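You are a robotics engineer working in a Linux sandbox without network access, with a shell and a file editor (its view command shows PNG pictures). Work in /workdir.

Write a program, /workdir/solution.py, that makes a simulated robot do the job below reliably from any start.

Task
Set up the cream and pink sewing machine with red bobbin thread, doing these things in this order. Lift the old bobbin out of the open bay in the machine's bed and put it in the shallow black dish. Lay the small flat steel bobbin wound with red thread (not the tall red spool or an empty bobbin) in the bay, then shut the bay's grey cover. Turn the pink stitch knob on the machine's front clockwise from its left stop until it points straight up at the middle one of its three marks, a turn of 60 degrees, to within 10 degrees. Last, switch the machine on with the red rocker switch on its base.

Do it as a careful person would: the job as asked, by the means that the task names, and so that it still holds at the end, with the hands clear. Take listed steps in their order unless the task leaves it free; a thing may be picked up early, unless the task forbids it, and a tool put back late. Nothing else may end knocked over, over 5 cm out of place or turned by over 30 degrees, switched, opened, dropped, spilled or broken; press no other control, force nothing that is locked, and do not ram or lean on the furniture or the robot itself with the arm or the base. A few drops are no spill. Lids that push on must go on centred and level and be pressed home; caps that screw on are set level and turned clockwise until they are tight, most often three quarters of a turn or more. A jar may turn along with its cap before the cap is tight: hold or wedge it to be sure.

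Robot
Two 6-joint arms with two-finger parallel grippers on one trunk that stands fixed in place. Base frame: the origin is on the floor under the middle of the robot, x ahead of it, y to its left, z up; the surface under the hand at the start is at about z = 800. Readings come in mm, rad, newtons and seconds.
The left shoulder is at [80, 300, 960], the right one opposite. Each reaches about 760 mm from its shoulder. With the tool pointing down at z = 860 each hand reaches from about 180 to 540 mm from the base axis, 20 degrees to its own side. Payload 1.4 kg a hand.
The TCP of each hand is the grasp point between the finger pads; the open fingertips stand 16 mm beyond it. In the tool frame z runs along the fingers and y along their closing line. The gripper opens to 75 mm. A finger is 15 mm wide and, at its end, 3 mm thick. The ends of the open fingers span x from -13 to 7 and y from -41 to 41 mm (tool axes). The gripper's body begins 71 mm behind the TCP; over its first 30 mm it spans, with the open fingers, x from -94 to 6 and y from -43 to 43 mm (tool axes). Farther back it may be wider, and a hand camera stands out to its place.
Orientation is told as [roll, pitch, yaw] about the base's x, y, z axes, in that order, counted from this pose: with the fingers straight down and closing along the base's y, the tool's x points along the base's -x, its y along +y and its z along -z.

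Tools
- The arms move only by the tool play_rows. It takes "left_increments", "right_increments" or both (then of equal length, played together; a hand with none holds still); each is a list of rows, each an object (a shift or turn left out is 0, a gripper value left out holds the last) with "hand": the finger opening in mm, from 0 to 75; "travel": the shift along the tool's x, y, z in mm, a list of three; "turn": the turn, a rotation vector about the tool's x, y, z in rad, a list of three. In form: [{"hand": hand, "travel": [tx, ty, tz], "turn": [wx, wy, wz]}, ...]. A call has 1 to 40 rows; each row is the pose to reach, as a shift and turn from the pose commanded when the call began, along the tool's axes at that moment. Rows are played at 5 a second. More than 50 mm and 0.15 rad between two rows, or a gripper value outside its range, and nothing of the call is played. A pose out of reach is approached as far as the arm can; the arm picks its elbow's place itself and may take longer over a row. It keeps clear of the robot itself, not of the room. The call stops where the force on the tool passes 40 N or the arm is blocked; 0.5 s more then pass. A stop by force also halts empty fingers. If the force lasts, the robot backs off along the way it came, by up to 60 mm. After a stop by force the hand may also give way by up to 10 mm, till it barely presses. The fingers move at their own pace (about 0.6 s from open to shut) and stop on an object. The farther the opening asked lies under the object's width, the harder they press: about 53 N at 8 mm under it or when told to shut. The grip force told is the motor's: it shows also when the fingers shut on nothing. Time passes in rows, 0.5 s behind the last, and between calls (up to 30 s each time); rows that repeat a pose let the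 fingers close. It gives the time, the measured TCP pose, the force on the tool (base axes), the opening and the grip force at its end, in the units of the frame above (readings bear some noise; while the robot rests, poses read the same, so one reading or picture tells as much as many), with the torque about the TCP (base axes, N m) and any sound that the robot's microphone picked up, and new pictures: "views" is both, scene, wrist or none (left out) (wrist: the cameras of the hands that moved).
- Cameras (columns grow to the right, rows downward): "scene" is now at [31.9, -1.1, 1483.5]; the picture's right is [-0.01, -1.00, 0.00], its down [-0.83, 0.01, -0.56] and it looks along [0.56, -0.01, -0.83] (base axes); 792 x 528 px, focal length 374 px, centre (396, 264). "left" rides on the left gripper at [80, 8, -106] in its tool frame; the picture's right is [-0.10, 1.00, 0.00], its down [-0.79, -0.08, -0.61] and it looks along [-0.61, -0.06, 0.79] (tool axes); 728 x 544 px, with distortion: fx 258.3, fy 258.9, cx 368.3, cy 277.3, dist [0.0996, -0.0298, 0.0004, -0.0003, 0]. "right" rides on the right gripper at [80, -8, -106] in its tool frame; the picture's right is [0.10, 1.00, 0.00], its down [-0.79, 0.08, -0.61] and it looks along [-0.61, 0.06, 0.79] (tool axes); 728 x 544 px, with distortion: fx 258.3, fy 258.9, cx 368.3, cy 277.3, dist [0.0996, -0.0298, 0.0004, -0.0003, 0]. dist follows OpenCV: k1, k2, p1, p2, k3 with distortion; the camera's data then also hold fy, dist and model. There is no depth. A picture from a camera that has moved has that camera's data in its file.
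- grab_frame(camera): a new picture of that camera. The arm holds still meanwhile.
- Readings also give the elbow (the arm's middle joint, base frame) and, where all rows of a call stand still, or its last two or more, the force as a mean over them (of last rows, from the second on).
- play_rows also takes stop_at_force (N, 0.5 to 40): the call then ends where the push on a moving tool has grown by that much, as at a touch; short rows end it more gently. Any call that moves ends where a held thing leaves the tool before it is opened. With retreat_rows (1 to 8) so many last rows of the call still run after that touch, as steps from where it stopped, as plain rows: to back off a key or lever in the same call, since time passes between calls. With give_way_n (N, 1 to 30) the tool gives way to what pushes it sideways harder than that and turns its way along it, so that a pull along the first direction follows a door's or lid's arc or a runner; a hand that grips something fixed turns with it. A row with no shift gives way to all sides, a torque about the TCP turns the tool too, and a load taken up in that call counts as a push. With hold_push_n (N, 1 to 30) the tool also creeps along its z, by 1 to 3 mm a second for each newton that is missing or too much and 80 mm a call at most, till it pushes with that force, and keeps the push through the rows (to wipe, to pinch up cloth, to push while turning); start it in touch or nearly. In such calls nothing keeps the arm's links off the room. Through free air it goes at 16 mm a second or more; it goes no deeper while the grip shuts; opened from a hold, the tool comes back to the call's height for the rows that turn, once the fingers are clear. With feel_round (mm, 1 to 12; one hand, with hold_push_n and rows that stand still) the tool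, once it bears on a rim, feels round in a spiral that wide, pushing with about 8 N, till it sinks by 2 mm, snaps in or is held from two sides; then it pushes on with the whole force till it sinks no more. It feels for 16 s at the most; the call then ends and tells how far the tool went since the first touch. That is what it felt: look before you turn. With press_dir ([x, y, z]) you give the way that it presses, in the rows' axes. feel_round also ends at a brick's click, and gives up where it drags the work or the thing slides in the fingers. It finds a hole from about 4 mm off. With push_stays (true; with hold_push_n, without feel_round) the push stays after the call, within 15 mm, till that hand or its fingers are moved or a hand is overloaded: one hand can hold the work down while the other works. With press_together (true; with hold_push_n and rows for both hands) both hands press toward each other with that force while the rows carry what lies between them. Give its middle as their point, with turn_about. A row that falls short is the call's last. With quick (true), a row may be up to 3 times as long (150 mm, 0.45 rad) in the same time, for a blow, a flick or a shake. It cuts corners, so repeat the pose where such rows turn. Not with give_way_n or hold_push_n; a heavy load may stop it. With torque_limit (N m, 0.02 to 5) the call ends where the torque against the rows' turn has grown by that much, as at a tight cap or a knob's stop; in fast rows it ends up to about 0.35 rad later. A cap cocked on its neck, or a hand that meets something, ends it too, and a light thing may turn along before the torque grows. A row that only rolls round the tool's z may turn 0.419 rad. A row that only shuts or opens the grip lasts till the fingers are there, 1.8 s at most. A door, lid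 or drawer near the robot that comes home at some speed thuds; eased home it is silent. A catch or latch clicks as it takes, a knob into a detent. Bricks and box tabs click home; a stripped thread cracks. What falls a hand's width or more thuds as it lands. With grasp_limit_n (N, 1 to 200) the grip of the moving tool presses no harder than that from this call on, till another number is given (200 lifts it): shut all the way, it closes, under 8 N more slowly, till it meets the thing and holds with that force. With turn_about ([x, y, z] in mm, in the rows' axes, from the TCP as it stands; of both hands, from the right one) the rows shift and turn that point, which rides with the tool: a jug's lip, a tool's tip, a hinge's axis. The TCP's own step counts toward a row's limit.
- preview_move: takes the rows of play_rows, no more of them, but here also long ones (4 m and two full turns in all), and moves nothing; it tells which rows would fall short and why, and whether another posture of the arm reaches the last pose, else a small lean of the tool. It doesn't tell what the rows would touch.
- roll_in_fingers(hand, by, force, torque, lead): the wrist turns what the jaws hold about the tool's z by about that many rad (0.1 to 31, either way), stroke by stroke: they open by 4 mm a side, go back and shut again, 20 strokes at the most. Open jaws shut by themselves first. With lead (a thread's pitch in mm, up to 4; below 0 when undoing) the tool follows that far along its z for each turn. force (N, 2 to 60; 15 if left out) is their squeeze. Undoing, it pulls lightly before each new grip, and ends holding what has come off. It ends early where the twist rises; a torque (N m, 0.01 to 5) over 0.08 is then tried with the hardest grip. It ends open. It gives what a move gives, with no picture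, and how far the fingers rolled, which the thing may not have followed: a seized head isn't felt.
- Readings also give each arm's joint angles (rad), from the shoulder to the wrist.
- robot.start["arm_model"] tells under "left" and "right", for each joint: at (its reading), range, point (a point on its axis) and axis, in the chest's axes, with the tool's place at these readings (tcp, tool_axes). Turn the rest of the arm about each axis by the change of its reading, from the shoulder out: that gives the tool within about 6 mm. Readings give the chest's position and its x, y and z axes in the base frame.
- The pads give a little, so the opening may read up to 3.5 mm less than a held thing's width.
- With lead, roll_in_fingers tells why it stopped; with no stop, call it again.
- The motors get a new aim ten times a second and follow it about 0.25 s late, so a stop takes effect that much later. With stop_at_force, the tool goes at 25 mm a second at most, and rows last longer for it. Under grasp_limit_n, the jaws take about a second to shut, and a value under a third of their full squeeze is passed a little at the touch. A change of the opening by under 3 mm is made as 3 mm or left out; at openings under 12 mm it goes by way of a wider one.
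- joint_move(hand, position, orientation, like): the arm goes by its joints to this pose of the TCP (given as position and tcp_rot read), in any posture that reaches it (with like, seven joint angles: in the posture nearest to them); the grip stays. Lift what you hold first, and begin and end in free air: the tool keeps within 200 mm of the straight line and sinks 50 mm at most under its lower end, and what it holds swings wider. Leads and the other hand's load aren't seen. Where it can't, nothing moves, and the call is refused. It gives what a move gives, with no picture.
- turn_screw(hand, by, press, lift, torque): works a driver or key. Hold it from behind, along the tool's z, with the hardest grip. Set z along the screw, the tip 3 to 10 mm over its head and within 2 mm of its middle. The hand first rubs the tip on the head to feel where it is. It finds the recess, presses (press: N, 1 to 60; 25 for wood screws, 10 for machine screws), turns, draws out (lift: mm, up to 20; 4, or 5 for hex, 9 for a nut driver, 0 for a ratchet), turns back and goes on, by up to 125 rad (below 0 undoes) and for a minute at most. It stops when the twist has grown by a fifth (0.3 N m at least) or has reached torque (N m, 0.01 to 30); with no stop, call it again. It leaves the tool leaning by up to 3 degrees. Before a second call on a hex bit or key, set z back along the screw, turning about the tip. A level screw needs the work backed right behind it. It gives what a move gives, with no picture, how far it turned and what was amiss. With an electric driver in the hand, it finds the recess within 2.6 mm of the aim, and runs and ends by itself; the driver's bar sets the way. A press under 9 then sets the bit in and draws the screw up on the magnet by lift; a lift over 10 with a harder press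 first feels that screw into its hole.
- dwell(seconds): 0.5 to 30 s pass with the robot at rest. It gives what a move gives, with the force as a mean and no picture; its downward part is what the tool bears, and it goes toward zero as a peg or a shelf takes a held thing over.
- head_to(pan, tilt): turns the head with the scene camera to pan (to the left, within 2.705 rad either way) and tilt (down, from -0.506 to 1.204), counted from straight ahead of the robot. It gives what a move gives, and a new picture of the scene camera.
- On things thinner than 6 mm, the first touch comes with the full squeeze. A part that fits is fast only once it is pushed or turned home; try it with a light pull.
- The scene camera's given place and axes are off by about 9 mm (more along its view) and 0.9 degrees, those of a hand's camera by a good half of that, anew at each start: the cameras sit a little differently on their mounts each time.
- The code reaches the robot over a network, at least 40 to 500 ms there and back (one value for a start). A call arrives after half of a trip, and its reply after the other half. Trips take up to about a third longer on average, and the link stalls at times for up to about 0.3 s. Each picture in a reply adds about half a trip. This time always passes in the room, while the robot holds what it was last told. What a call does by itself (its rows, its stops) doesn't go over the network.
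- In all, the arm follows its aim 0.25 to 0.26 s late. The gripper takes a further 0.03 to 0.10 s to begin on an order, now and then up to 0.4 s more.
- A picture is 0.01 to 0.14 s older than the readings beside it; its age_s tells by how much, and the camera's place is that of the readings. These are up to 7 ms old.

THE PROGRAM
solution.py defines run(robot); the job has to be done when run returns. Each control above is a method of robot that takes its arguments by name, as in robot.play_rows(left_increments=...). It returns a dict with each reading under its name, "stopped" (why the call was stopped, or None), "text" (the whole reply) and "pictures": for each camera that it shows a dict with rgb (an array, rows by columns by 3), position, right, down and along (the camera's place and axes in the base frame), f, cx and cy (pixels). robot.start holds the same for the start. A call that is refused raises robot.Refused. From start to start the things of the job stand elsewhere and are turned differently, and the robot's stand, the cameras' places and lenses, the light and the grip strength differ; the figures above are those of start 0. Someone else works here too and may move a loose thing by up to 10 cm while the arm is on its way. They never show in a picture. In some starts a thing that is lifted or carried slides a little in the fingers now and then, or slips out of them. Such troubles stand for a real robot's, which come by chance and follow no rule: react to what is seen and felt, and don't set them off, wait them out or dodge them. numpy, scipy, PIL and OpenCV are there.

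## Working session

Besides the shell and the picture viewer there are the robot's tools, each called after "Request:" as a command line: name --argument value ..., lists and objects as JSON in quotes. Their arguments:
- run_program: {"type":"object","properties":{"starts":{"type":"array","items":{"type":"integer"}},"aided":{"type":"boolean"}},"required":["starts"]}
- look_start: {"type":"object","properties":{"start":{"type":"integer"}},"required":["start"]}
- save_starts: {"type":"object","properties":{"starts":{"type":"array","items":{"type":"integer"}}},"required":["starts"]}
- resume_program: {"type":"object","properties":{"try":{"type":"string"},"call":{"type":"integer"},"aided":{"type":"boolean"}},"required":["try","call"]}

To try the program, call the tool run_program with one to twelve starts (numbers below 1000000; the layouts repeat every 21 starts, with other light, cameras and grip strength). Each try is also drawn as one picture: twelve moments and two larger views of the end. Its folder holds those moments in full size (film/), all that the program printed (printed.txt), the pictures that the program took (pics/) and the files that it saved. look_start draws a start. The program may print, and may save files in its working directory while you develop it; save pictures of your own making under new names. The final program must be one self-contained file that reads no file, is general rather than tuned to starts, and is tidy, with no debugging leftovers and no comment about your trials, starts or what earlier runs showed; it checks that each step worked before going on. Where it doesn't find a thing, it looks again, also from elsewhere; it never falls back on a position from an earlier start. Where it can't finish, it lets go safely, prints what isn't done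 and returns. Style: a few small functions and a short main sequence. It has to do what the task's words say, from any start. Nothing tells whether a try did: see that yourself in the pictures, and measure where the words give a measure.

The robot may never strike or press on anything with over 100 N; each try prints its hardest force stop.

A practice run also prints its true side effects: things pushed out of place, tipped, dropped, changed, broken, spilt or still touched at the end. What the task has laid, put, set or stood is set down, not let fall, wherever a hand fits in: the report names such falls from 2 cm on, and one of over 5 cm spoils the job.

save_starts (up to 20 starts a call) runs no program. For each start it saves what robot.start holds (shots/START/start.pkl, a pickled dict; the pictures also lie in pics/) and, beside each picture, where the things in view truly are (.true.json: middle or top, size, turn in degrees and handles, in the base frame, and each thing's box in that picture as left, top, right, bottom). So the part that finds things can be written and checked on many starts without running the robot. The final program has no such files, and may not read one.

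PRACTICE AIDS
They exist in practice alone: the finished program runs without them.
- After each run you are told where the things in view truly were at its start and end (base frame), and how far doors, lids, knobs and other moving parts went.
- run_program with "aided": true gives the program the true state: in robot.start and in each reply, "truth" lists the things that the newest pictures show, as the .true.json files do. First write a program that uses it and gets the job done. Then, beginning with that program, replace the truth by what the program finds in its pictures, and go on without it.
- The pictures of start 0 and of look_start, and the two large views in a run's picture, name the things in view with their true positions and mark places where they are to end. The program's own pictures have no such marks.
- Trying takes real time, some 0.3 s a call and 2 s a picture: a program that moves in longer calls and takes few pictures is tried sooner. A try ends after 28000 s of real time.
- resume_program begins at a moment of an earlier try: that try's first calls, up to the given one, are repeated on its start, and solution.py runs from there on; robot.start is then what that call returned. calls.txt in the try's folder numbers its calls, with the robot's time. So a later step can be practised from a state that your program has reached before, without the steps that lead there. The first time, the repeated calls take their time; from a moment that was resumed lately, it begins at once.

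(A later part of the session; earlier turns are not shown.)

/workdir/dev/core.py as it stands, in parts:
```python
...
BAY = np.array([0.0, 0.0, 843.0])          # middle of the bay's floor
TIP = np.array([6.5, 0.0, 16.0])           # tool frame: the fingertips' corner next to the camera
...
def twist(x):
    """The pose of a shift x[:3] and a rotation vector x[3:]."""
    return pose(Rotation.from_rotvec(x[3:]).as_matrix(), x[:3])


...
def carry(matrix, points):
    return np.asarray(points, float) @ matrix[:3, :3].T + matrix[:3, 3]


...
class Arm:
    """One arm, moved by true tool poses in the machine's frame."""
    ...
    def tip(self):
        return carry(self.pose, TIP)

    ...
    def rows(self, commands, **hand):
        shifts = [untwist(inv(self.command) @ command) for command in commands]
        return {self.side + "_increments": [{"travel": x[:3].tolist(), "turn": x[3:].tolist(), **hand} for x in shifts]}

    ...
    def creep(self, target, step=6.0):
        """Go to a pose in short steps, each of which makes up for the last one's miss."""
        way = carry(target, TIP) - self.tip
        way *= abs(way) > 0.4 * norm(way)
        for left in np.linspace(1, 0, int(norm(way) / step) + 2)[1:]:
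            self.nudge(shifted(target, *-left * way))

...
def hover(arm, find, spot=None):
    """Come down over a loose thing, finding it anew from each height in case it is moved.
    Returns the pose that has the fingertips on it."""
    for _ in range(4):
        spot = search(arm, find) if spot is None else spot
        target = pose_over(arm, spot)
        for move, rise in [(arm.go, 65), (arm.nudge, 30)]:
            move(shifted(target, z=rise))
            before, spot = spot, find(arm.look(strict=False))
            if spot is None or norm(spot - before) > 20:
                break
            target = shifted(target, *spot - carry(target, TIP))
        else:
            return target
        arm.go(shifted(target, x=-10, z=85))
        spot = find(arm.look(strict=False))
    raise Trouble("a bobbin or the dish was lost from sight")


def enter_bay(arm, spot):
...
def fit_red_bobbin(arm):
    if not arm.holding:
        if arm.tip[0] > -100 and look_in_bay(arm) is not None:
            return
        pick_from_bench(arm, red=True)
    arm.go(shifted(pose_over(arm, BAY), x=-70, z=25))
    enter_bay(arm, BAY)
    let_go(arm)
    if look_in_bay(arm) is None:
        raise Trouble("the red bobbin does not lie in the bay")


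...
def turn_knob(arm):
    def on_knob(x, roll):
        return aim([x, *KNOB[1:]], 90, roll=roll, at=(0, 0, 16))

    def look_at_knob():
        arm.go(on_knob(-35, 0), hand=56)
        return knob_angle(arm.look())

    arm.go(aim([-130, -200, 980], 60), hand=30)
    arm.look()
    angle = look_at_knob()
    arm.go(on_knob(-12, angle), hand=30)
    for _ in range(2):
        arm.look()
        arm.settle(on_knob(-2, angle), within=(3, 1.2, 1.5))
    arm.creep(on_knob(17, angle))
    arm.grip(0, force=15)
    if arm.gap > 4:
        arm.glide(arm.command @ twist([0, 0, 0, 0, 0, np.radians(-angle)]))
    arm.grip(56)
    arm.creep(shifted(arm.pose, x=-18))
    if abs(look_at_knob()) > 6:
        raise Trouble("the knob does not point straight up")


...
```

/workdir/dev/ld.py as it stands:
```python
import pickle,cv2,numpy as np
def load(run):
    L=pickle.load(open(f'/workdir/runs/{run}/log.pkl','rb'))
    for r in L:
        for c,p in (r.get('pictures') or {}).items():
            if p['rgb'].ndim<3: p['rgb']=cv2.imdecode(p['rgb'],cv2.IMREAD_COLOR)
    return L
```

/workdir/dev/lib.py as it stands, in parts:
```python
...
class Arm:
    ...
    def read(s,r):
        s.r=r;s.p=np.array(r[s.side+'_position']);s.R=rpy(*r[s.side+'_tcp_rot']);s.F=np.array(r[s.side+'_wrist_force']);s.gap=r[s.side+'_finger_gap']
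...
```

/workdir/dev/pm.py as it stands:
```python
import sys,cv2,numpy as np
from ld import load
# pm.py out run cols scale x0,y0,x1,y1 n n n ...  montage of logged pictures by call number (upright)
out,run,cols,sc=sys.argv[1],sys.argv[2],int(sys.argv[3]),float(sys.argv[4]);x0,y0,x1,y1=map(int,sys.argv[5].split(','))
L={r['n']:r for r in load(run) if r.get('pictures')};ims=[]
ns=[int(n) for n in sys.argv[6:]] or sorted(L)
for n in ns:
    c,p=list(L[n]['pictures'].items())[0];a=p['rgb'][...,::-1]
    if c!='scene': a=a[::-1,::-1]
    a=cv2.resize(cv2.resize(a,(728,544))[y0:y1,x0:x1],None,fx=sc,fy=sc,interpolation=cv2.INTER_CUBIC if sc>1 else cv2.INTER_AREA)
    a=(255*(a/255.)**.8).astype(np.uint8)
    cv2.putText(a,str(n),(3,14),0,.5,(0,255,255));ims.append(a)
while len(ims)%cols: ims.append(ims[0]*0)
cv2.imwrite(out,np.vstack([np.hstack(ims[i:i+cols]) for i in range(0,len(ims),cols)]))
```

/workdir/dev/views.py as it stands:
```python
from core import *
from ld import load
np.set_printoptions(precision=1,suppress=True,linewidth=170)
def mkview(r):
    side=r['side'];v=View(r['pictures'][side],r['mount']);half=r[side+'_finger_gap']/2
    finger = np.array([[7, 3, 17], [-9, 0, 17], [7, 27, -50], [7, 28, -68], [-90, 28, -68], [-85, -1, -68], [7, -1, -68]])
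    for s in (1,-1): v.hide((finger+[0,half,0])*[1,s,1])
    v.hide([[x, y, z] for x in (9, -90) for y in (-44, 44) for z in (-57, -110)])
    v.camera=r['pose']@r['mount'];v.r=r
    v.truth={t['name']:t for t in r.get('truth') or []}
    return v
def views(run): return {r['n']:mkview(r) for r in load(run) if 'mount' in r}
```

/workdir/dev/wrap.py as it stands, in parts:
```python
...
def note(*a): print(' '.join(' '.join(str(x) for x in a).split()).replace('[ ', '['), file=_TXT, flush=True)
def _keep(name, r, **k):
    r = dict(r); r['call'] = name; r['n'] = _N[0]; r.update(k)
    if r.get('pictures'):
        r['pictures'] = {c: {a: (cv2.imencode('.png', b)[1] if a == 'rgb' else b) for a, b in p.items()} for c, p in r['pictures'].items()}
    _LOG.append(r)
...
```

```bash
cd /workdir; cat > dev/sm.py <<'E'
import sys,glob,pickle,numpy as np,os,re
for d in sorted(glob.glob('/workdir/runs/'+sys.argv[1]+'*')):
    L=pickle.load(open(d+'/log.pkl','rb'));red=bay=None
    for r in L:
        for t in r.get('truth') or []:
            if t['name']=='red bobbin': red=t
            if t['name']=='bobbin bay': bay=t
    F=max((np.linalg.norm(r[s+'_wrist_force']),r['n']) for r in L for s in('left','right') if s+'_wrist_force' in r)
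    T=open(d+'/trace.txt').read()
    sh=[float(x) for x in re.findall(r'LOOK (\d\.\d+)',T)]
    print(os.path.basename(d),'red',None if red is None else np.array(red['centre'])-(bay.get('top') or bay.get('centre')),red and red['tilt'],'Fmax %.0f@%d'%F,'minshare',sorted(sh)[:2],'short',T.count('SHORT'),[l[11:] for l in T.split('\n') if l.startswith('!!')])
E
python dev/sm.py 013; awk '/== turn_knob/{p=1} /== switch_on/{p=0} p' runs/013_start40/trace.txt | sed 's/ fit.*cover=-0.0//' | cut -c1-130
```

```text
013_start32 red [2. 1. 6.] 0 Fmax 10@106 minshare [0.66, 0.7] short 0 []
013_start34 red [0. 2. 6.] 0 Fmax 10@115 minshare [0.68, 0.68] short 0 []
013_start35 red [ 6. -1.  6.] 0 Fmax 8@94 minshare [0.66, 0.67] short 0 []
013_start38 red [4. 0. 6.] 0 Fmax 8@122 minshare [0.67, 0.69] short 0 []
013_start40 red [-1.  2.  6.] 0 Fmax 8@97 minshare [0.7, 0.7] short 0 ['turn_knob the knob does not point straight up']
013_start41 red [3. 0. 6.] 0 Fmax 11@127 minshare [0.7, 0.7] short 0 []
013_start42 red [ 0. -3.  6.] 0 Fmax 14@92 minshare [0.68, 0.76] short 0 []
013_start50 red [-9.  2.  6.] 0 Fmax 8@158 minshare [0.67, 0.71] short 0 []
== turn_knob
150 r 208.1 tip [-133.9 -201.9 975.8] lag [4 2 4] F [-2 -3 0] g 30.2
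151 r LOOK 0.96 tip [-157.7 -194.6 978.1] moved [-23.7 7.3 2.3] dial=0.0
152 r 211.5 tip [-39. -150.7 983. ] lag [4 0 0] F [-4 -2 2] g 56.2
153 r LOOK 0.93 tip [-45.6 -148.4 992.7] moved [-6.6 2.3 9.7] dial=0.0
> knob_angle -58
154 r 215.9 tip [-12.3 -157.2 987.2] lag [0 1 -1] F [-3 -3 0] g 30.2
155 r LOOK 0.86 tip [-11.5 -154.8 997.4] moved [0.8 2.4 10.2] dial=0.0
156 r 218.2 tip [-4.2 -153.1 985.7] lag [3 -1 0] F [-4 -2 1] g 30.2
157 r 219.4 tip [-0.9 -156. 988.2] lag [1 -1 -2] F [-1 0 0] g 30.2
158 r 220.6 tip [-1.2 -155.7 988.7] lag [1 -1 -5] F [-1 0 2] g 30.2
159 r 221.8 tip [-0.7 -155.5 987.1] lag [-1 -2 -5] F [0 1 2] g 30.2
160 r LOOK 0.80 tip [-1.2 -152.9 987.4] moved [-0.5 2.6 0.3] dial=0.0
161 r 224.2 tip [-2. -156.6 982.3] lag [-1 -1 -1] F [2 3 1] g 30.2
162 r 225.4 tip [-3. -156.3 983.3] lag [0 -1 2] F [0 -1 0] g 30.2
163 r 226.7 tip [-2.8 -156.5 983.5] lag [1 0 5] F [-2 0 -1] g 30.2
164 r 227.9 tip [-2.5 -156.3 984.6] lag [2 1 7] F [-1 0 -1] g 30.2
165 r 229.2 tip [-1.3 -155.3 987.1] lag [1 0 6] F [3 3 -4] g 30.2
166 r 230.4 tip [0.9 -155.9 989.6] lag [3 0 3] F [-1 -1 -1] g 30.2
167 r 231.6 tip [7.6 -156.3 993.6] lag [3 1 -5] F [-4 -2 2] g 30.2
168 r 232.8 tip [12.4 -156.4 985.3] lag [3 1 -4] F [-4 -2 1] g 30.2
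169 r 234.1 tip [17.7 -155.4 986.8] lag [3 1 -4] F [-4 -2 1] g 30.2
170 r 236.7 tip [18.2 -155. 986.8] lag [2 0 -4] F [-4 -3 1] g 7.0
171 r 240.1 tip [17.8 -156.2 992.6] lag [3 2 -5] F [-5 0 1] g 7.2 heard: click
172 r 241.6 tip [18.7 -164.9 990.1] lag [2 11 -3] F [-5 -1 1] g 55.5
173 r 242.9 tip [16.4 -156.5 987.5] lag [0 1 0] F [2 1 1] g 56.0
174 r 244.2 tip [9.6 -164.9 979.9] lag [0 1 10] F [4 2 -2] g 56.0
175 r 245.4 tip [4.9 -163.6 993.1] lag [0 0 7] F [4 0 -1] g 56.0
176 r 246.6 tip [1.6 -164.5 991.3] lag [-1 -1 6] F [4 3 -1] g 56.0
177 r 248.3 tip [-34.6 -149.6 977.4] lag [0 -1 6] F [2 2 -2] g 56.0
178 r LOOK 0.91 tip [-34.9 -146. 968.3] moved [-0.2 3.5 -9.1] dial=50.4
> knob_angle -7
!! TROUBLE turn_knob the knob does not point straight up
179 r 250.7 tip [-69.2 -145.6 969. ] lag [-1 -1 5] F [4 2 -2] g 56.0
== turn_knob
180 r 253.2 tip [-130.7 -199.6 973.2] lag [1 0 7] F [1 2 -3] g 30.0
181 r LOOK 0.94 tip [-132.6 -196.5 960.7] moved [-1.9 3.1 -12.5] dial=50.4
182 r 256.4 tip [-36.8 -151.3 984.3] lag [2 1 -1] F [-2 -2 1] g 56.0
183 r LOOK 0.94 tip [-41.2 -153.8 996.1] moved [-4.3 -2.5 11.8] dial=50.4
> knob_angle -7
184 r 258.8 tip [-14.4 -152.1 984.9] lag [2 1 -1] F [-5 -2 1] g 30.0
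185 r LOOK 0.93 tip [-15.1 -150.1 985.9] moved [-0.7 2. 1.1] dial=50.4
186 r 261.0 tip [-1.8 -151.2 984.3] lag [2 1 -2] F [-4 -2 1] g 30.0
187 r LOOK 0.88 tip [-1.6 -151.6 984.7] moved [0.2 -0.4 0.4] dial=50.4
188 r 263.2 tip [1.9 -150. 981.2] lag [3 0 0] F [-3 -1 2] g 30.0
189 r 264.5 tip [7.9 -151.2 986.2] lag [3 0 -3] F [-3 -2 2] g 30.0
190 r 265.7 tip [12.7 -150.3 983.1] lag [3 -1 -3] F [-4 -3 1] g 30.0
191 r 267.0 tip [17.3 -151.3 984.2] lag [2 0 -4] F [-4 -2 0] g 30.0
192 r 269.4 tip [17.7 -151.8 983.2] lag [2 0 -3] F [-4 -3 0] g 7.0
193 r 270.8 tip [18.2 -151.2 983.9] lag [2 0 -3] F [-4 -1 1] g 7.0
194 r 272.3 tip [18.8 -150.2 982.8] lag [1 -1 -1] F [0 0 0] g 56.5
195 r 273.6 tip [15.7 -149.1 978.8] lag [-1 -2 3] F [2 1 2] g 56.5
196 r 274.9 tip [11.2 -151.8 976.7] lag [-2 0 9] F [4 3 -2] g 56.5
197 r 276.1 tip [4. -150.6 984.8] lag [-1 0 7] F [4 2 -1] g 56.5
198 r 277.3 tip [1.4 -149.5 981.8] lag [-1 -1 8] F [4 3 -2] g 56.5
199 r 278.8 tip [-34. -151.8 976.4] lag [-1 1 7] F [3 2 0] g 56.5
200 r LOOK 0.93 tip [-32.9 -153.1 974.2] moved [1. -1.3 -2.2] dial=57.9
> knob_angle -1
```

```bash
cd /workdir/dev; python - <<'E'
from ld import load
import pickle
L=pickle.load(open('/workdir/runs/013_start40/log.pkl','rb'))
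last=None
for r in L:
    T={t['name']:t for t in r.get('truth') or []}
    k=[(T[n]['centre'],T[n].get('now')) for n in('stitch dial','sewing machine power switch') if n in T]
    if k!=last and r['n']>140: print(r['n'],k, r.get('right_joint angles'))
    last=k
for r in L:
    if 168<=r['n']<=174: print(r['n'],r['right_joint angles'],r['right_torque'],r['right_elbow'])
E
awk '/== switch_on/{p=1} p' ../runs/013_start40/trace.txt | sed 's/ fit.*cover=-0.0//' | cut -c1-130; python pm.py a.png 013_start40 2 1.2 140,60,600,400 153 160 178 187
```

```text
170 [([613.0, -60.0, 990.0], 2.4), ([562.0, -90.0, 829.0], -12.0)] [0.63, 0.686, 0.0, 1.763, -0.873, 2.18, -0.988]
171 [([613.0, -60.0, 990.0], 58.6), ([562.0, -90.0, 829.0], -12.0)] [0.572, 0.585, 0.0, 1.84, -0.845, 2.154, -0.005]
172 [([614.0, -60.0, 990.0], 50.5), ([564.0, -90.0, 829.0], -12.0)] [0.564, 0.583, 0.0, 1.843, -0.838, 2.182, 0.005]
173 [([614.0, -60.0, 990.0], 50.4), ([564.0, -90.0, 829.0], -12.0)] [0.565, 0.583, 0.0, 1.855, -0.848, 2.129, 0.016]
192 [([614.0, -60.0, 990.0], 53.0), ([564.0, -90.0, 829.0], -12.0)] [0.569, 0.583, 0.0, 1.833, -0.826, 2.122, -0.099]
193 [([614.0, -60.0, 990.0], 57.8), ([564.0, -90.0, 829.0], -12.0)] [0.564, 0.579, 0.0, 1.838, -0.829, 2.124, -0.014]
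194 [([614.0, -60.0, 990.0], 57.9), ([564.0, -90.0, 829.0], -12.0)] [0.559, 0.579, 0.0, 1.838, -0.824, 2.11, 0.012]
210 [([614.0, -60.0, 990.0], 57.9), ([564.0, -90.0, 829.0], -11.6)] [0.468, 0.667, 0.0, 1.63, 0.155, 1.862, 0.368]
211 [([614.0, -60.0, 990.0], 57.9), ([564.0, -90.0, 830.0], -9.6)] [0.468, 0.668, 0.0, 1.628, 0.154, 1.861, 0.365]
212 [([614.0, -60.0, 990.0], 58.0), ([564.0, -90.0, 831.0], 12.0)] [0.468, 0.668, 0.0, 1.628, 0.143, 1.861, 0.367]
213 [([614.0, -60.0, 990.0], 58.0), ([564.0, -90.0, 831.0], 11.9)] [0.501, 0.572, 0.0, 1.782, 0.099, 1.883, 0.389]
168 [0.635, 0.672, 0.0, 1.792, -0.887, 2.185, -0.99] [0.01, -0.06, -0.03] [208.0, -190.0, 1167.1]
169 [0.63, 0.684, 0.0, 1.766, -0.874, 2.178, -0.99] [0.03, -0.02, -0.03] [211.0, -189.9, 1164.9]
170 [0.63, 0.686, 0.0, 1.763, -0.873, 2.18, -0.988] [0.09, 0.11, 0.17] [211.0, -190.1, 1164.0]
171 [0.572, 0.585, 0.0, 1.84, -0.845, 2.154, -0.005] [-0.09, -0.07, 0.19] [199.1, -210.0, 1180.2]
172 [0.564, 0.583, 0.0, 1.843, -0.838, 2.182, 0.005] [-0.05, -0.01, -0.04] [199.9, -212.1, 1180.1]
173 [0.565, 0.583, 0.0, 1.855, -0.848, 2.129, 0.016] [-0.14, 0.05, -0.06] [199.0, -211.0, 1180.9]
174 [0.571, 0.571, 0.0, 1.894, -0.855, 2.173, 0.014] [-0.04, 0.03, 0.03] [197.1, -211.9, 1181.9]
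== switch_on
201 r 282.8 tip [-104.2 -180.4 889.1] lag [1 0 -2] F [-4 -2 0] g 0.0
202 r LOOK 0.97 tip [-108.2 -178.2 872. ] moved [-4. 2.2 -17.1] dial=57.9
203 r 285.6 tip [-70.7 -181.7 830. ] lag [3 1 -3] F [-3 -1 2] g 0.0
204 r LOOK 0.88 tip [-70.7 -182.1 828.5] moved [-0.1 -0.4 -1.5] dial=57.9
205 r 287.8 tip [-54.3 -179.2 827.8] lag [1 0 -5] F [-4 -3 1] g 0.0
206 r LOOK 0.90 tip [-53.8 -178.7 827.8] moved [0.5 0.5 0. ] dial=57.9
207 r 290.0 tip [-55.8 -179. 827. ] lag [-1 -1 -5] F [-2 -1 1] g 0.0
208 r 291.2 tip [-53.1 -180.5 825.3] lag [1 -1 -3] F [-4 -2 0] g 0.0
209 r 292.5 tip [-47.6 -180.8 827.4] lag [2 -1 -4] F [-4 -1 0] g 0.0
210 r 293.7 tip [-44.9 -181.2 825.6] lag [6 0 0] F [-5 -2 0] g 0.0
211 r 295.0 tip [-44.4 -181.3 825.6] lag [9 1 5] F [-2 -1 2] g 0.0
212 r 296.2 tip [-41.8 -179.8 827.3] lag [10 0 7] F [0 1 0] g 0.0 heard: click
213 r 297.8 tip [-75. -180.8 828.2] lag [2 0 7] F [4 2 -1] g 0.0
214 r 300.2 tip [-130.9 -273.4 895.2] lag [-2 -2 1] F [3 2 -1] g 0.0
215 r LOOK 0.93 tip [-132. -275. 895.9] moved [-1.1 -1.5 0.7] dial=58.0
> display_lit True 1.00
216 r 303.5 tip [-195.9 -329.9 950.3] lag [-4 0 0] F [3 3 1] g 0.0
```

View /workdir/dev/a.png

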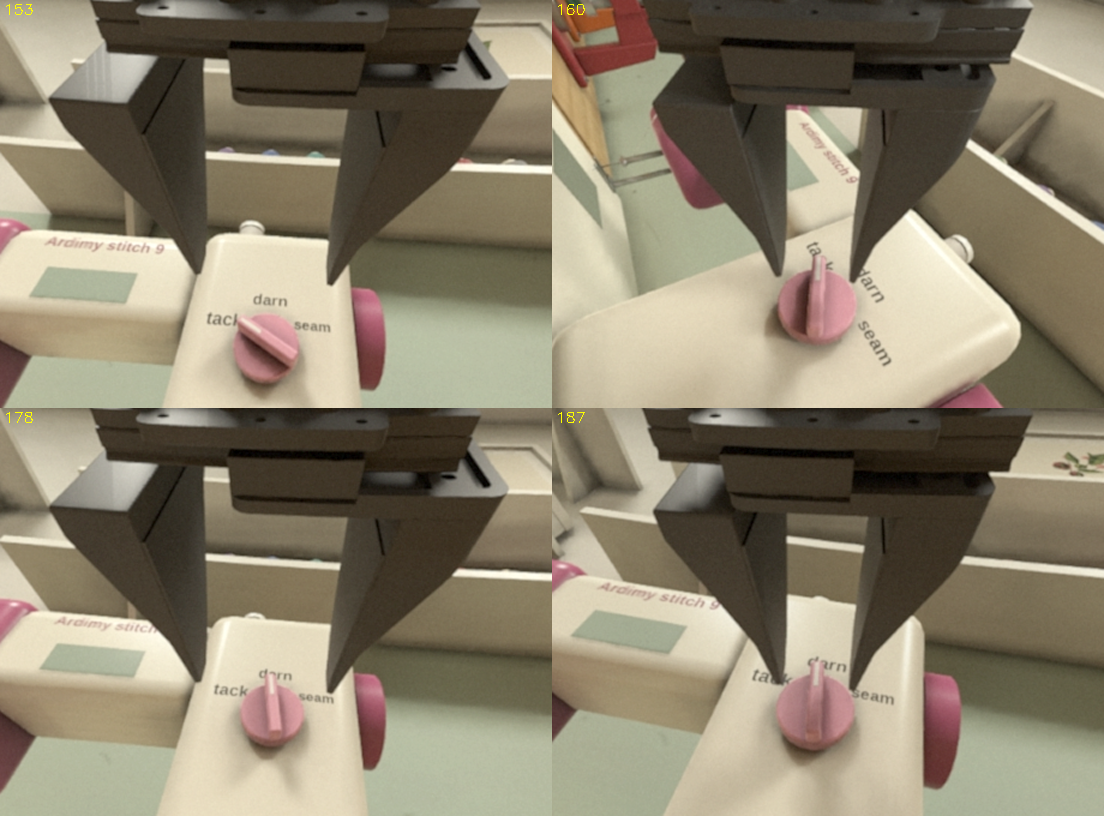

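```bash
cd /workdir; sed -n '168,174p' runs/013_start40/calls.txt | cut -c1-250; cat > dev/e5.py <<'E'
import numpy as np, cv2
def show(r,tag):
    T={t['name']:t for t in r.get('truth') or []}
    print(tag,r['t'],r['right_position'],r['right_wrist_force'],r['right_torque'],r['right_finger_gap'],r['right_grip_force'],[(T[n]['centre'],T[n].get('now')) for n in('stitch dial','sewing machine power switch') if n in T])
def run(robot):
    show(robot.start,'start')
    r=robot.play_rows(right_increments=[{}],views='both');show(r,'look')
    for g in (13,17,21,26,32,40,56):
        r=robot.play_rows(right_increments=[{'hand':g}]*2,views='wrist',grasp_limit_n=200);show(r,g)
E
cp dev/e5.py solution.py
```

```text
168 232.8 s play_rows
169 234.1 s play_rows
170 236.7 s play_rows
171 240.1 s play_rows
172 241.6 s play_rows
173 242.9 s play_rows
174 244.2 s play_rows
```

Request:
resume_program --try "013_start40" --call 171 --aided true

```text
start 40: the program ran to its end; ended at 250 s after 8 calls; force stops 0; side effects: sewer dial is still touched; sewer dial does not stay where it was left; picture: runs/014_start40/film.png
truly, at the start (base frame, mm): fitted bobbin middle [590.0, 90.0, 849.0], turned 90.0 degrees; coin dish top [390.0, -80.0, 804.0], turned 90.0 degrees; red bobbin middle [325.0, 59.0, 806.0], turned 113.0 degrees; bobbin bay top [590.0, 90.0, 843.0], turned -90.0 degrees; bobbin cover middle [619.0, 90.0, 896.0], turned to 100.0 degrees (shut 0.0, open 100.0); stitch dial middle [613.0, -60.0, 990.0], turned to 0.0 degrees (shut 0.0, open 120.0); sewing machine power switch middle [562.0, -90.0, 829.0], turned to -12.0 degrees (shut -12.0, open 12.0); worn knee panel middle [402.0, 253.0, 801.0], its own corners [[461.0, 171.0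, 801.0], [481.0, 308.0, 801.0], [346.0, 332.0, 801.0], [326.0, 196.0, 801.0]], 100% lying open; denim pocket middle [411.0, 432.0, 801.0], its own corners [[485.0, 374.0, 801.0], [468.0, 501.0, 801.0], [340.0, 489.0, 801.0], [358.0, 362.0, 801.0]], 100% lying open; pin cushion middle [391.0, -451.0, 819.0]; empty bobbin middle [565.0, -310.0, 806.0], turned -90.0 degrees; empty bobbin middle [565.0, -350.0, 806.0], turned -90.0 degrees; red thread spool middle [555.0, -190.0, 827.0], turned -90.0 degrees; sewing bench upper left drawer middle [465.0, -355.0, 689.0], slid to 0.0 (shut 0.0, open 328.0); sewing bench upper far left drawer middle [465.0, 235.0, 689.0], slid to 0.0 (shut 0.0, open 328.0); coin dish middle [390.0, -80.0, 807.0], turned 90.0 degrees
truly, at the end (base frame, mm): fitted bobbin middle [390.0, -80.0, 810.0], turned 90.0 degrees; coin dish top [390.0, -80.0, 804.0], turned 90.0 degrees; red bobbin middle [590.0, 92.0, 849.0], turned 114.0 degrees; bobbin bay top [590.0, 90.0, 843.0], turned -90.0 degrees; bobbin cover middle [578.0, 90.0, 863.0], turned to -0.0 degrees (shut 0.0, open 100.0); stitch dial middle [613.0, -60.0, 990.0], turned to 38.8 degrees (shut 0.0, open 120.0); sewing machine power switch middle [563.0, -90.0, 829.0], turned to -12.0 degrees (shut -12.0, open 12.0); sewing machine handwheel middle [686.0, -133.0, 1030.0], turned to 0.1 degrees (shut 0.0, open 360.0); sewing machine middle [675.0, 85.0, 952.0], turned -90.0 degrees; fitted thread spool middle [695.0, -30.0, 1120.0], turned 90.0 degrees; denim pocket middle [411.0, 432.0, 801.0], its own corners [[485.0, 374.0, 801.0], [468.0, 501.0, 801.0], [340.0, 489.0, 801.0], [358.0, 362.0, 801.0]], 100% lying open; worn knee panel middle [402.0, 253.0, 801.0], its own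 corners [[461.0, 171.0, 801.0], [481.0, 308.0, 801.0], [346.0, 332.0, 801.0], [326.0, 196.0, 801.0]], 100% lying open; red thread spool middle [555.0, -190.0, 827.0], turned -90.0 degrees; presser foot lever middle [623.0, 242.0, 999.0], turned to 0.9 degrees (shut 0.0, open 50.0); sewing machine sew key middle [628.0, 192.0, 990.0], slid to -0.0 (shut 0.0, open 3.0); coin dish middle [390.0, -80.0, 807.0], turned 90.0 degrees
truly, parts that move: bobbin cover turns from 0 (shut) to 100 (open) degrees: 100 at the start, -0 to 100 on the way, -0 at the end; stitch dial turns from 0 (shut) to 120 (open) degrees: 0 at the start, 0 to 59.1 on the way, 38.8 at the end; sewing machine power switch turns from -12 (shut) to 12 (open) degrees: -12 at the start, -12 to -12 on the way, -12 at the end; sewing bench upper left drawer slides from 0 (shut) to 328 (open) mm: 0 at the start, 0 to 0 on the way, 0 at the end; sewing bench upper far left drawer slides from 0 (shut) to 328 (open) mm: 0 at the start, 0 to 0 on the way, 0 at the end; presser foot lever turns from 0 (shut) to 50 (open) degrees: 0.2 at the start, 0.2 to 0.9 on the way, 0.9 at the end; sewing machine sew key slides from 0 (shut) to 3 (open) mm: -0 at the start, -0 to -0 on the way, -0 at the end; presser foot slides from -1 (shut) to 19 (open) mm: 0.1 at the start, 0.1 to 0.3 on the way, 0.3 at the end
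start 240.1 [601.2, -61.0, 989.9] [-4.5, -0.1, 1.0] [-0.14, -0.06, 0.18] 7.2 37.7 [([613.0, -60.0, 990.0], 58.6), ([562.0, -90.0, 829.0], -12.0)]
look 241.0 [601.2, -61.0, 989.9] [-5.5, -0.7, 1.7] [-0.1, 0.02, 0.16] 7.2 37.8 [([613.0, -60.0, 990.0], 58.6), ([562.0, -90.0, 829.0], -12.0)]
13 242.4 [602.2, -59.5, 989.9] [-2.0, 0.1, 0.4] [-0.09, 0.03, -0.09] 13.0 0.1 [([613.0, -60.0, 990.0], 59.1), ([562.0, -90.0, 829.0], -12.0)]
17 243.5 [602.3, -60.9, 989.6] [-4.4, -0.4, 1.1] [-0.06, 0.05, 0.08] 17.0 0.0 [([613.0, -60.0, 990.0], 59.1), ([562.0, -90.0, 829.0], -12.0)]
21 244.8 [602.2, -62.5, 989.8] [-5.2, -1.5, 2.1] [-0.04, 0.08, 0.1] 20.5 0.0 [([613.0, -60.0, 990.0], 58.9), ([562.0, -90.0, 829.0], -12.0)]
26 246.1 [601.9, -64.5, 989.4] [-6.0, 0.0, 1.9] [-0.01, 0.05, 0.1] 25.2 0.1 [([613.0, -60.0, 990.0], 58.7), ([562.0, -90.0, 829.0], -12.0)]
32 247.4 [601.6, -67.2, 989.6] [-6.9, -1.3, 1.2] [-0.05, 0.04, 0.09] 31.8 0.1 [([613.0, -60.0, 990.0], 58.6), ([562.0, -90.0, 829.0], -12.0)]
40 248.8 [601.5, -67.3, 987.6] [-5.0, -1.9, 1.1] [0.01, -0.05, -0.07] 39.5 0.1 [([613.0, -60.0, 990.0], 49.0), ([562.0, -90.0, 829.0], -12.0)]
56 250.1 [600.7, -70.6, 985.1] [-6.0, -1.4, 1.4] [-0.02, -0.1, 0.0] 55.2 0.1 [([613.0, -60.0, 990.0], 38.9), ([563.0, -90.0, 829.0], -12.0)]
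```

```bash
cd /workdir/dev; python - <<'E'
s=open('core.py').read()
def rep(a,b):
    global s
    assert s.count(a)==1,(a,s.count(a)); s=s.replace(a,b)
rep("arm.creep(on_knob(17, angle))","arm.creep(on_knob(14, angle))")
rep("twist([0, 0, 0, 0, 0, np.radians(-angle)])","twist([0, 0, -2, 0, 0, np.radians(-angle)])")
open('core.py','w').write(s)
E
cd ..; for d in runs/013*; do echo $d; awk '/== turn_knob/{p=1} /== switch_on/{p=0} p' $d/trace.txt | grep -A2 -E ' g [5-8]\.[0-9] *$' | head -3| cut -c1-110; done; awk '/== fit_red/{p=1} /== shut_cover/{p=0} p' runs/013_start50/trace.txt | cut -c1-150 | tail -28
```

```text
runs/013_start32
150 r 250.3 tip [18.3 -155.3 986.8] lag [1 0 -2] F [-3 -1 0] g 6.8
151 r 254.0 tip [18.9 -136.9 993.2] lag [0 1 -5] F [-4 1 1] g 7.0 heard: click
152 r 255.8 tip [18.8 -135.7 991.3] lag [0 0 -3] F [-1 0 1] g 55.9
runs/013_start34
146 r 236.8 tip [16.8 -156.7 985.5] lag [2 0 -4] F [-4 -2 1] g 6.8
147 r 240.5 tip [17.4 -156.1 994.5] lag [2 0 -3] F [-4 1 0] g 7.2 heard: click
148 r 242.3 tip [16.9 -155.8 994.7] lag [2 -1 -3] F [0 0 0] g 55.6
runs/013_start35
154 r 198.8 tip [17.7 -155.5 986.7] lag [2 0 -3] F [-3 -1 1] g 6.9
155 r 202.2 tip [18.7 -149.1 995.7] lag [1 1 -4] F [-4 0 2] g 7.0 heard: click
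156 r 203.5 tip [19.1 -146.6 995.7] lag [0 -1 -4] F [-2 0 -1] g 56.2
runs/013_start38
156 r 210.0 tip [17.3 -155.6 988.2] lag [1 1 -1] F [-4 -2 0] g 7.0
157 r 213.3 tip [18.1 -126.5 1015.6] lag [-1 2 -4] F [0 0 0] g 7.0 heard: click
158 r 214.7 tip [17.1 -124.3 1015.1] lag [0 1 -4] F [1 2 0] g 55.6
runs/013_start40
170 r 236.7 tip [18.2 -155. 986.8] lag [2 0 -4] F [-4 -3 1] g 7.0
171 r 240.1 tip [17.8 -156.2 992.6] lag [3 2 -5] F [-5 0 1] g 7.2 heard: click
172 r 241.6 tip [18.7 -164.9 990.1] lag [2 11 -3] F [-5 -1 1] g 55.5
runs/013_start41
171 r 224.3 tip [17.5 -155.5 985.8] lag [1 0 -4] F [-4 -1 0] g 7.0
172 r 227.8 tip [19.8 -134.6 987.4] lag [0 0 -6] F [-1 1 1] g 7.3 heard: click
173 r 229.1 tip [19.6 -132.6 986.2] lag [0 -1 -5] F [1 1 1] g 56.3
runs/013_start42
173 r 255.7 tip [17.7 -156.5 988.1] lag [2 -1 -7] F [-4 0 1] g 6.9
174 r 259.5 tip [16.8 -149.2 972.9] lag [3 3 -9] F [-9 0 2] g 7.3 heard: click
175 r 261.1 tip [18.8 -144.3 971.9] lag [1 -1 -8] F [-4 -1 0] g 55.8
runs/013_start50
155 r 256.4 tip [16.9 -155.2 988.5] lag [2 -1 -7] F [-3 -4 1] g 6.9
156 r 260.0 tip [14.6 -162.9 971. ] lag [3 2 -8] F [-3 1 1] g 6.9
157 r 261.5 tip [16. -158.3 969.6] lag [2 -2 -7] F [-1 0 1] g 55.4
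62 l 103.4 tip [-222.6 30.9 805.5] lag [-2 -1 -3] F [0 0 4] g 18.2
63 l 105.3 tip [-232.1 31.4 849.9] lag [1 -1 6] F [1 1 -2] g 18.2
> pose_over [0. 0. 843.] att [-38. 0.]
65 l 108.7 tip [-70.8 -0.4 870.1] lag [1 0 -2] F [-5 0 0] g 18.2
> pose_over [1. 0. 844.5] att [-38. 0.]
67 l 110.7 tip [-44.4 -0.6 894.7] lag [0 1 -2] F [-5 1 -1] g 18.2
68 l LOOK 0.88 tip [-45.7 -5.3 888.7] moved [-1.3 -4.7 -6. ] fit[389, 19, 810]t0 red[538, 185, 894]t0 cover=100.0 dial=0.0
69 l 113.8 tip [0.6 0.2 880.7] lag [1 0 -3] F [-6 0 -1] g 18.2
70 l LOOK 0.71 tip [0.8 -0.6 880. ] moved [0.1 -0.8 -0.7] fit[389, 19, 810]t0 red[584, 189, 886]t2 cover=100.0 dial=0.0
71 l LOOK 0.74 tip [0.9 -0.6 880. ] moved [0.2 0.1 -0. ] fit[389, 19, 810]t0 red[584, 189, 886]t2 cover=100.0 dial=0.0
72 l 118.2 tip [2. -0.4 877.7] lag [-1 1 -7] F [-1 0 1] g 18.2
73 l 119.6 tip [2.1 0.2 869.2] lag [-2 0 -8] F [0 0 2] g 18.2
74 l 121.0 tip [-0.5 0.8 861. ] lag [-1 0 -6] F [-3 0 1] g 18.2
75 l 122.5 tip [2. -0.2 857. ] lag [-2 0 -7] F [1 0 2] g 18.2
76 l 124.0 tip [1.4 -0.3 850.5] lag [-2 0 -7] F [0 0 1] g 18.2
77 l 125.4 tip [0.4 0.3 844.6] lag [-1 0 -7] F [-1 1 2] g 18.2
78 l 126.8 tip [0.3 0.3 844.3] lag [-1 0 -7] F [1 0 2] g 33.3
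79 l 128.3 tip [-1. 0.6 843.5] lag [0 -1 -1] F [-2 0 -1] g 33.3
80 l 129.7 tip [-3.8 1.2 846.2] lag [4 -1 8] F [-2 1 -1] g 33.3
81 l 131.2 tip [1.5 -0. 859.4] lag [2 -1 10] F [3 0 -1] g 33.3
82 l 132.6 tip [0.8 -0.1 867.7] lag [2 0 9] F [4 -1 -1] g 33.3
83 l 134.1 tip [-0.6 0.6 870.7] lag [3 -1 11] F [-1 1 -3] g 33.3
84 l 135.6 tip [1.2 -0.2 882.6] lag [2 0 6] F [-1 0 -2] g 33.3
85 l 137.7 tip [-67.9 -0.9 883.5] lag [0 1 4] F [4 0 0] g 33.3
> pose_over [0. 0. 843.] att [-38. 0.]
87 l 140.1 tip [-31.7 -1.1 945.9] lag [2 1 -3] F [-5 1 -2] g 33.3
88 l LOOK 0.67 tip [-31.7 -0.3 946.9] moved [0.1 0.8 1. ] fit[389, 19, 810]t0 red[581, 192, 849]t0 cover=100.0 dial=0.0
> find_in_bay [-8.5 2.5 843. ] 0.57
```

```bash
cd /workdir; awk '/== fit_red/{p=1} /== shut_cover/{p=0} p' runs/013_start50/trace.txt | cut -c1-150 | head -22; cat > dev/t20.py <<'E'
from views import *
import glob,os,sys
for d in sorted(glob.glob('/workdir/runs/01[23]*')):
    run=os.path.basename(d);V=views(run);L=load(run)
    bay=[t for t in L[0]['truth'] if t['name']=='bobbin bay']
    bay=[t for r in L for t in r.get('truth') or [] if t['name']=='bobbin bay'][0]
    o=np.array(bay.get('top') or bay['centre'])*[1,1,0]
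    out=[]
    for n,v in V.items():
        if v.r['side']=='left' and 15<v.r['left_finger_gap']<23:
            for nm in('fitted bobbin','red bobbin'):
                t=v.truth.get(nm)
                if t:
                    c=np.array(t['centre'])-o;tip=carry(v.r['pose'],TIP)
                    if norm(c-tip)<25: out.append((n,nm[0],(c-tip).round(0).astype(int).tolist(),t['tilt'],v.r['left_finger_gap']))
    f=[x for x in out if x[1]=='f'];r=[x for x in out if x[1]=='r']
    print(run,f[-1],r[-1])
E
cd dev; python t20.py
```

```text
== fit_red_bobbin
46 l 73.4 tip [-198.7 -172.5 877.8] lag [1 0 8] F [1 -1 -1] g 45.5
47 l 76.7 tip [-189.5 0.2 898. ] lag [-1 0 2] F [0 0 -1] g 45.5
48 l LOOK 0.91 tip [-181.5 5.4 901.8] moved [8. 5.2 3.8] fit[389, 19, 810]t0 red[361, 221, 806]t0 cover=100.0 dial=0.0
> find_on_bench None 0.05
49 l 81.6 tip [-241. 70. 899.1] lag [1 0 1] F [-3 -1 -1] g 45.5
50 l LOOK 0.87 tip [-228.5 79.2 900.4] moved [12.4 9.2 1.4] fit[389, 19, 810]t0 red[361, 221, 806]t0 cover=100.0 dial=0.0
> find_on_bench [-229. 27.6 798.6] 0.58
> pose_over [-229. 27.6 798.6] att [-38. 0.]
52 l 86.8 tip [-227.9 27.7 863.6] lag [-1 0 0] F [2 0 2] g 45.5
53 l LOOK 0.97 tip [-228.7 15.4 866.6] moved [-0.9 -12.3 3. ] fit[389, 19, 810]t0 red[361, 221, 806]t0 cover=100.0 dial=0.0
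> find_on_bench [-223.1 31.7 798.5] 0.58
54 l 90.2 tip [-222.5 28.8 831.7] lag [-1 3 -3] F [0 0 2] g 45.5
55 l LOOK 0.96 tip [-223.1 27.5 832.8] moved [-0.6 -1.3 1.1] fit[389, 19, 810]t0 red[361, 221, 806]t0 cover=100.0 dial=0.0
> find_on_bench [-222.8 31.1 801.5] 0.63
56 l 93.0 tip [-223.1 31. 828.1] lag [-1 3 -2] F [0 0 2] g 45.5
57 l 94.4 tip [-222.2 32.4 823.8] lag [-2 2 -3] F [0 0 3] g 45.5
58 l 95.9 tip [-222.9 32.5 818. ] lag [-2 0 -2] F [0 0 2] g 45.5
59 l 97.3 tip [-222.5 31.4 814. ] lag [-2 0 -3] F [1 0 2] g 45.5
60 l 98.8 tip [-223.3 32. 808. ] lag [-1 -1 -2] F [0 0 2] g 45.5
61 l 100.2 tip [-224.3 31.3 805.5] lag [0 -1 -3] F [-6 1 5] g 45.5
62 l 103.4 tip [-222.6 30.9 805.5] lag [-2 -1 -3] F [0 0 4] g 18.2
012_start22 (36, 'f', [-1, 2, 8], 1, 19.5) (69, 'r', [-2, 0, 6], 1, 19.5)
012_start24 (36, 'f', [-1, 1, 6], 0, 19.5) (70, 'r', [-1, 0, 4], 0, 18.9)
012_start26 (37, 'f', [0, 1, 5], 1, 19.6) (69, 'r', [-2, 0, 6], 1, 18.0)
012_start27 (35, 'f', [0, 0, 6], 0, 19.6) (70, 'r', [1, 0, 6], 0, 18.2)
012_start28 (40, 'f', [3, 0, 5], 0, 19.4) (73, 'r', [-5, 0, 5], 0, 18.3)
012_start30 (36, 'f', [1, 0, 5], 0, 19.5) (67, 'r', [0, 0, 5], 1, 19.2)
013_start32 (39, 'f', [1, 0, 7], 3, 19.6) (72, 'r', [1, 0, 6], 1, 18.2)
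013_start34 (36, 'f', [-1, 0, 5], 1, 19.6) (70, 'r', [-2, 0, 6], 0, 18.0)
013_start35 (37, 'f', [0, 1, 6], 1, 19.5) (76, 'r', [0, 0, 3], 4, 19.2)
013_start38 (35, 'f', [-1, 1, 6], 0, 19.5) (72, 'r', [0, 0, 3], 10, 18.5)
013_start40 (36, 'f', [0, 1, 6], 0, 19.5) (80, 'r', [-1, 0, 6], 1, 18.2)
013_start41 (44, 'f', [1, 1, 5], 12, 19.6) (86, 'r', [-1, 0, 7], 11, 18.5)
013_start42 (48, 'f', [0, 2, 7], 13, 19.5) (92, 'r', [0, 0, 5], 15, 18.2)
013_start50 (37, 'f', [-2, 1, 7], 0, 19.5) (71, 'r', [-7, 0, 6], 2, 18.2)
```

```bash
cd /workdir/dev; python - <<'E'
s=open('core.py').read()
def rep(a,b):
    global s
    assert s.count(a)==1,(a,s.count(a)); s=s.replace(a,b)
rep("[(arm.go, 65), (arm.nudge, 30)]","[(arm.go, 45 if arm.holding else 65), (arm.nudge, 30)]")
rep("    enter_bay(arm, BAY)\n","    enter_bay(arm, BAY + [1.5, 0, 0])\n")
open('core.py','w').write(s)
E
cat > drop.py <<'E'

# ======== fault injection (development only)
_rows, _run2 = Arm.rows, run
_DROP = {}
def _rows2(s, commands, **hand):
    out = _rows(s, commands, **hand); rows = list(out.values())[0]
    if s.holding and isinstance(commands, list) and len(rows) >= 3 and not hand:
        step = _DROP['step']; far = norm(rows[-1]['travel'])
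        if step not in _DROP and s.tip[2] > (852 if s.tip[0] > -25 else 0) and _DROP['rng'].random() < min(0.45, far / 130):
            i = int(_DROP['rng'].integers(0, len(rows) - 2)); _DROP[step] = 1
            note('?? DROP', step, 'row', i, 'of', len(rows), 'from', s.tip)
            for j, row in enumerate(rows):
                if j >= i: row['hand'] = 26 if j < i + 2 else 0
    return out
Arm.rows = _rows2
def _mark(name):
    f = globals()[name]
    def g(*a):
        _DROP['step'] = name; return f(*a)
    globals()[name] = g
_mark('stow_old_bobbin'); _mark('fit_red_bobbin')
def shut_cover(arm): raise KeyboardInterrupt
def run(robot):
    _DROP['rng'] = np.random.default_rng(int(sum(robot.start['left_position']) * 10))
    try: _run2(robot)
    except KeyboardInterrupt: pass
E
cat core.py wrap.py drop.py > ../solution.py
```

```text
(no output)
```

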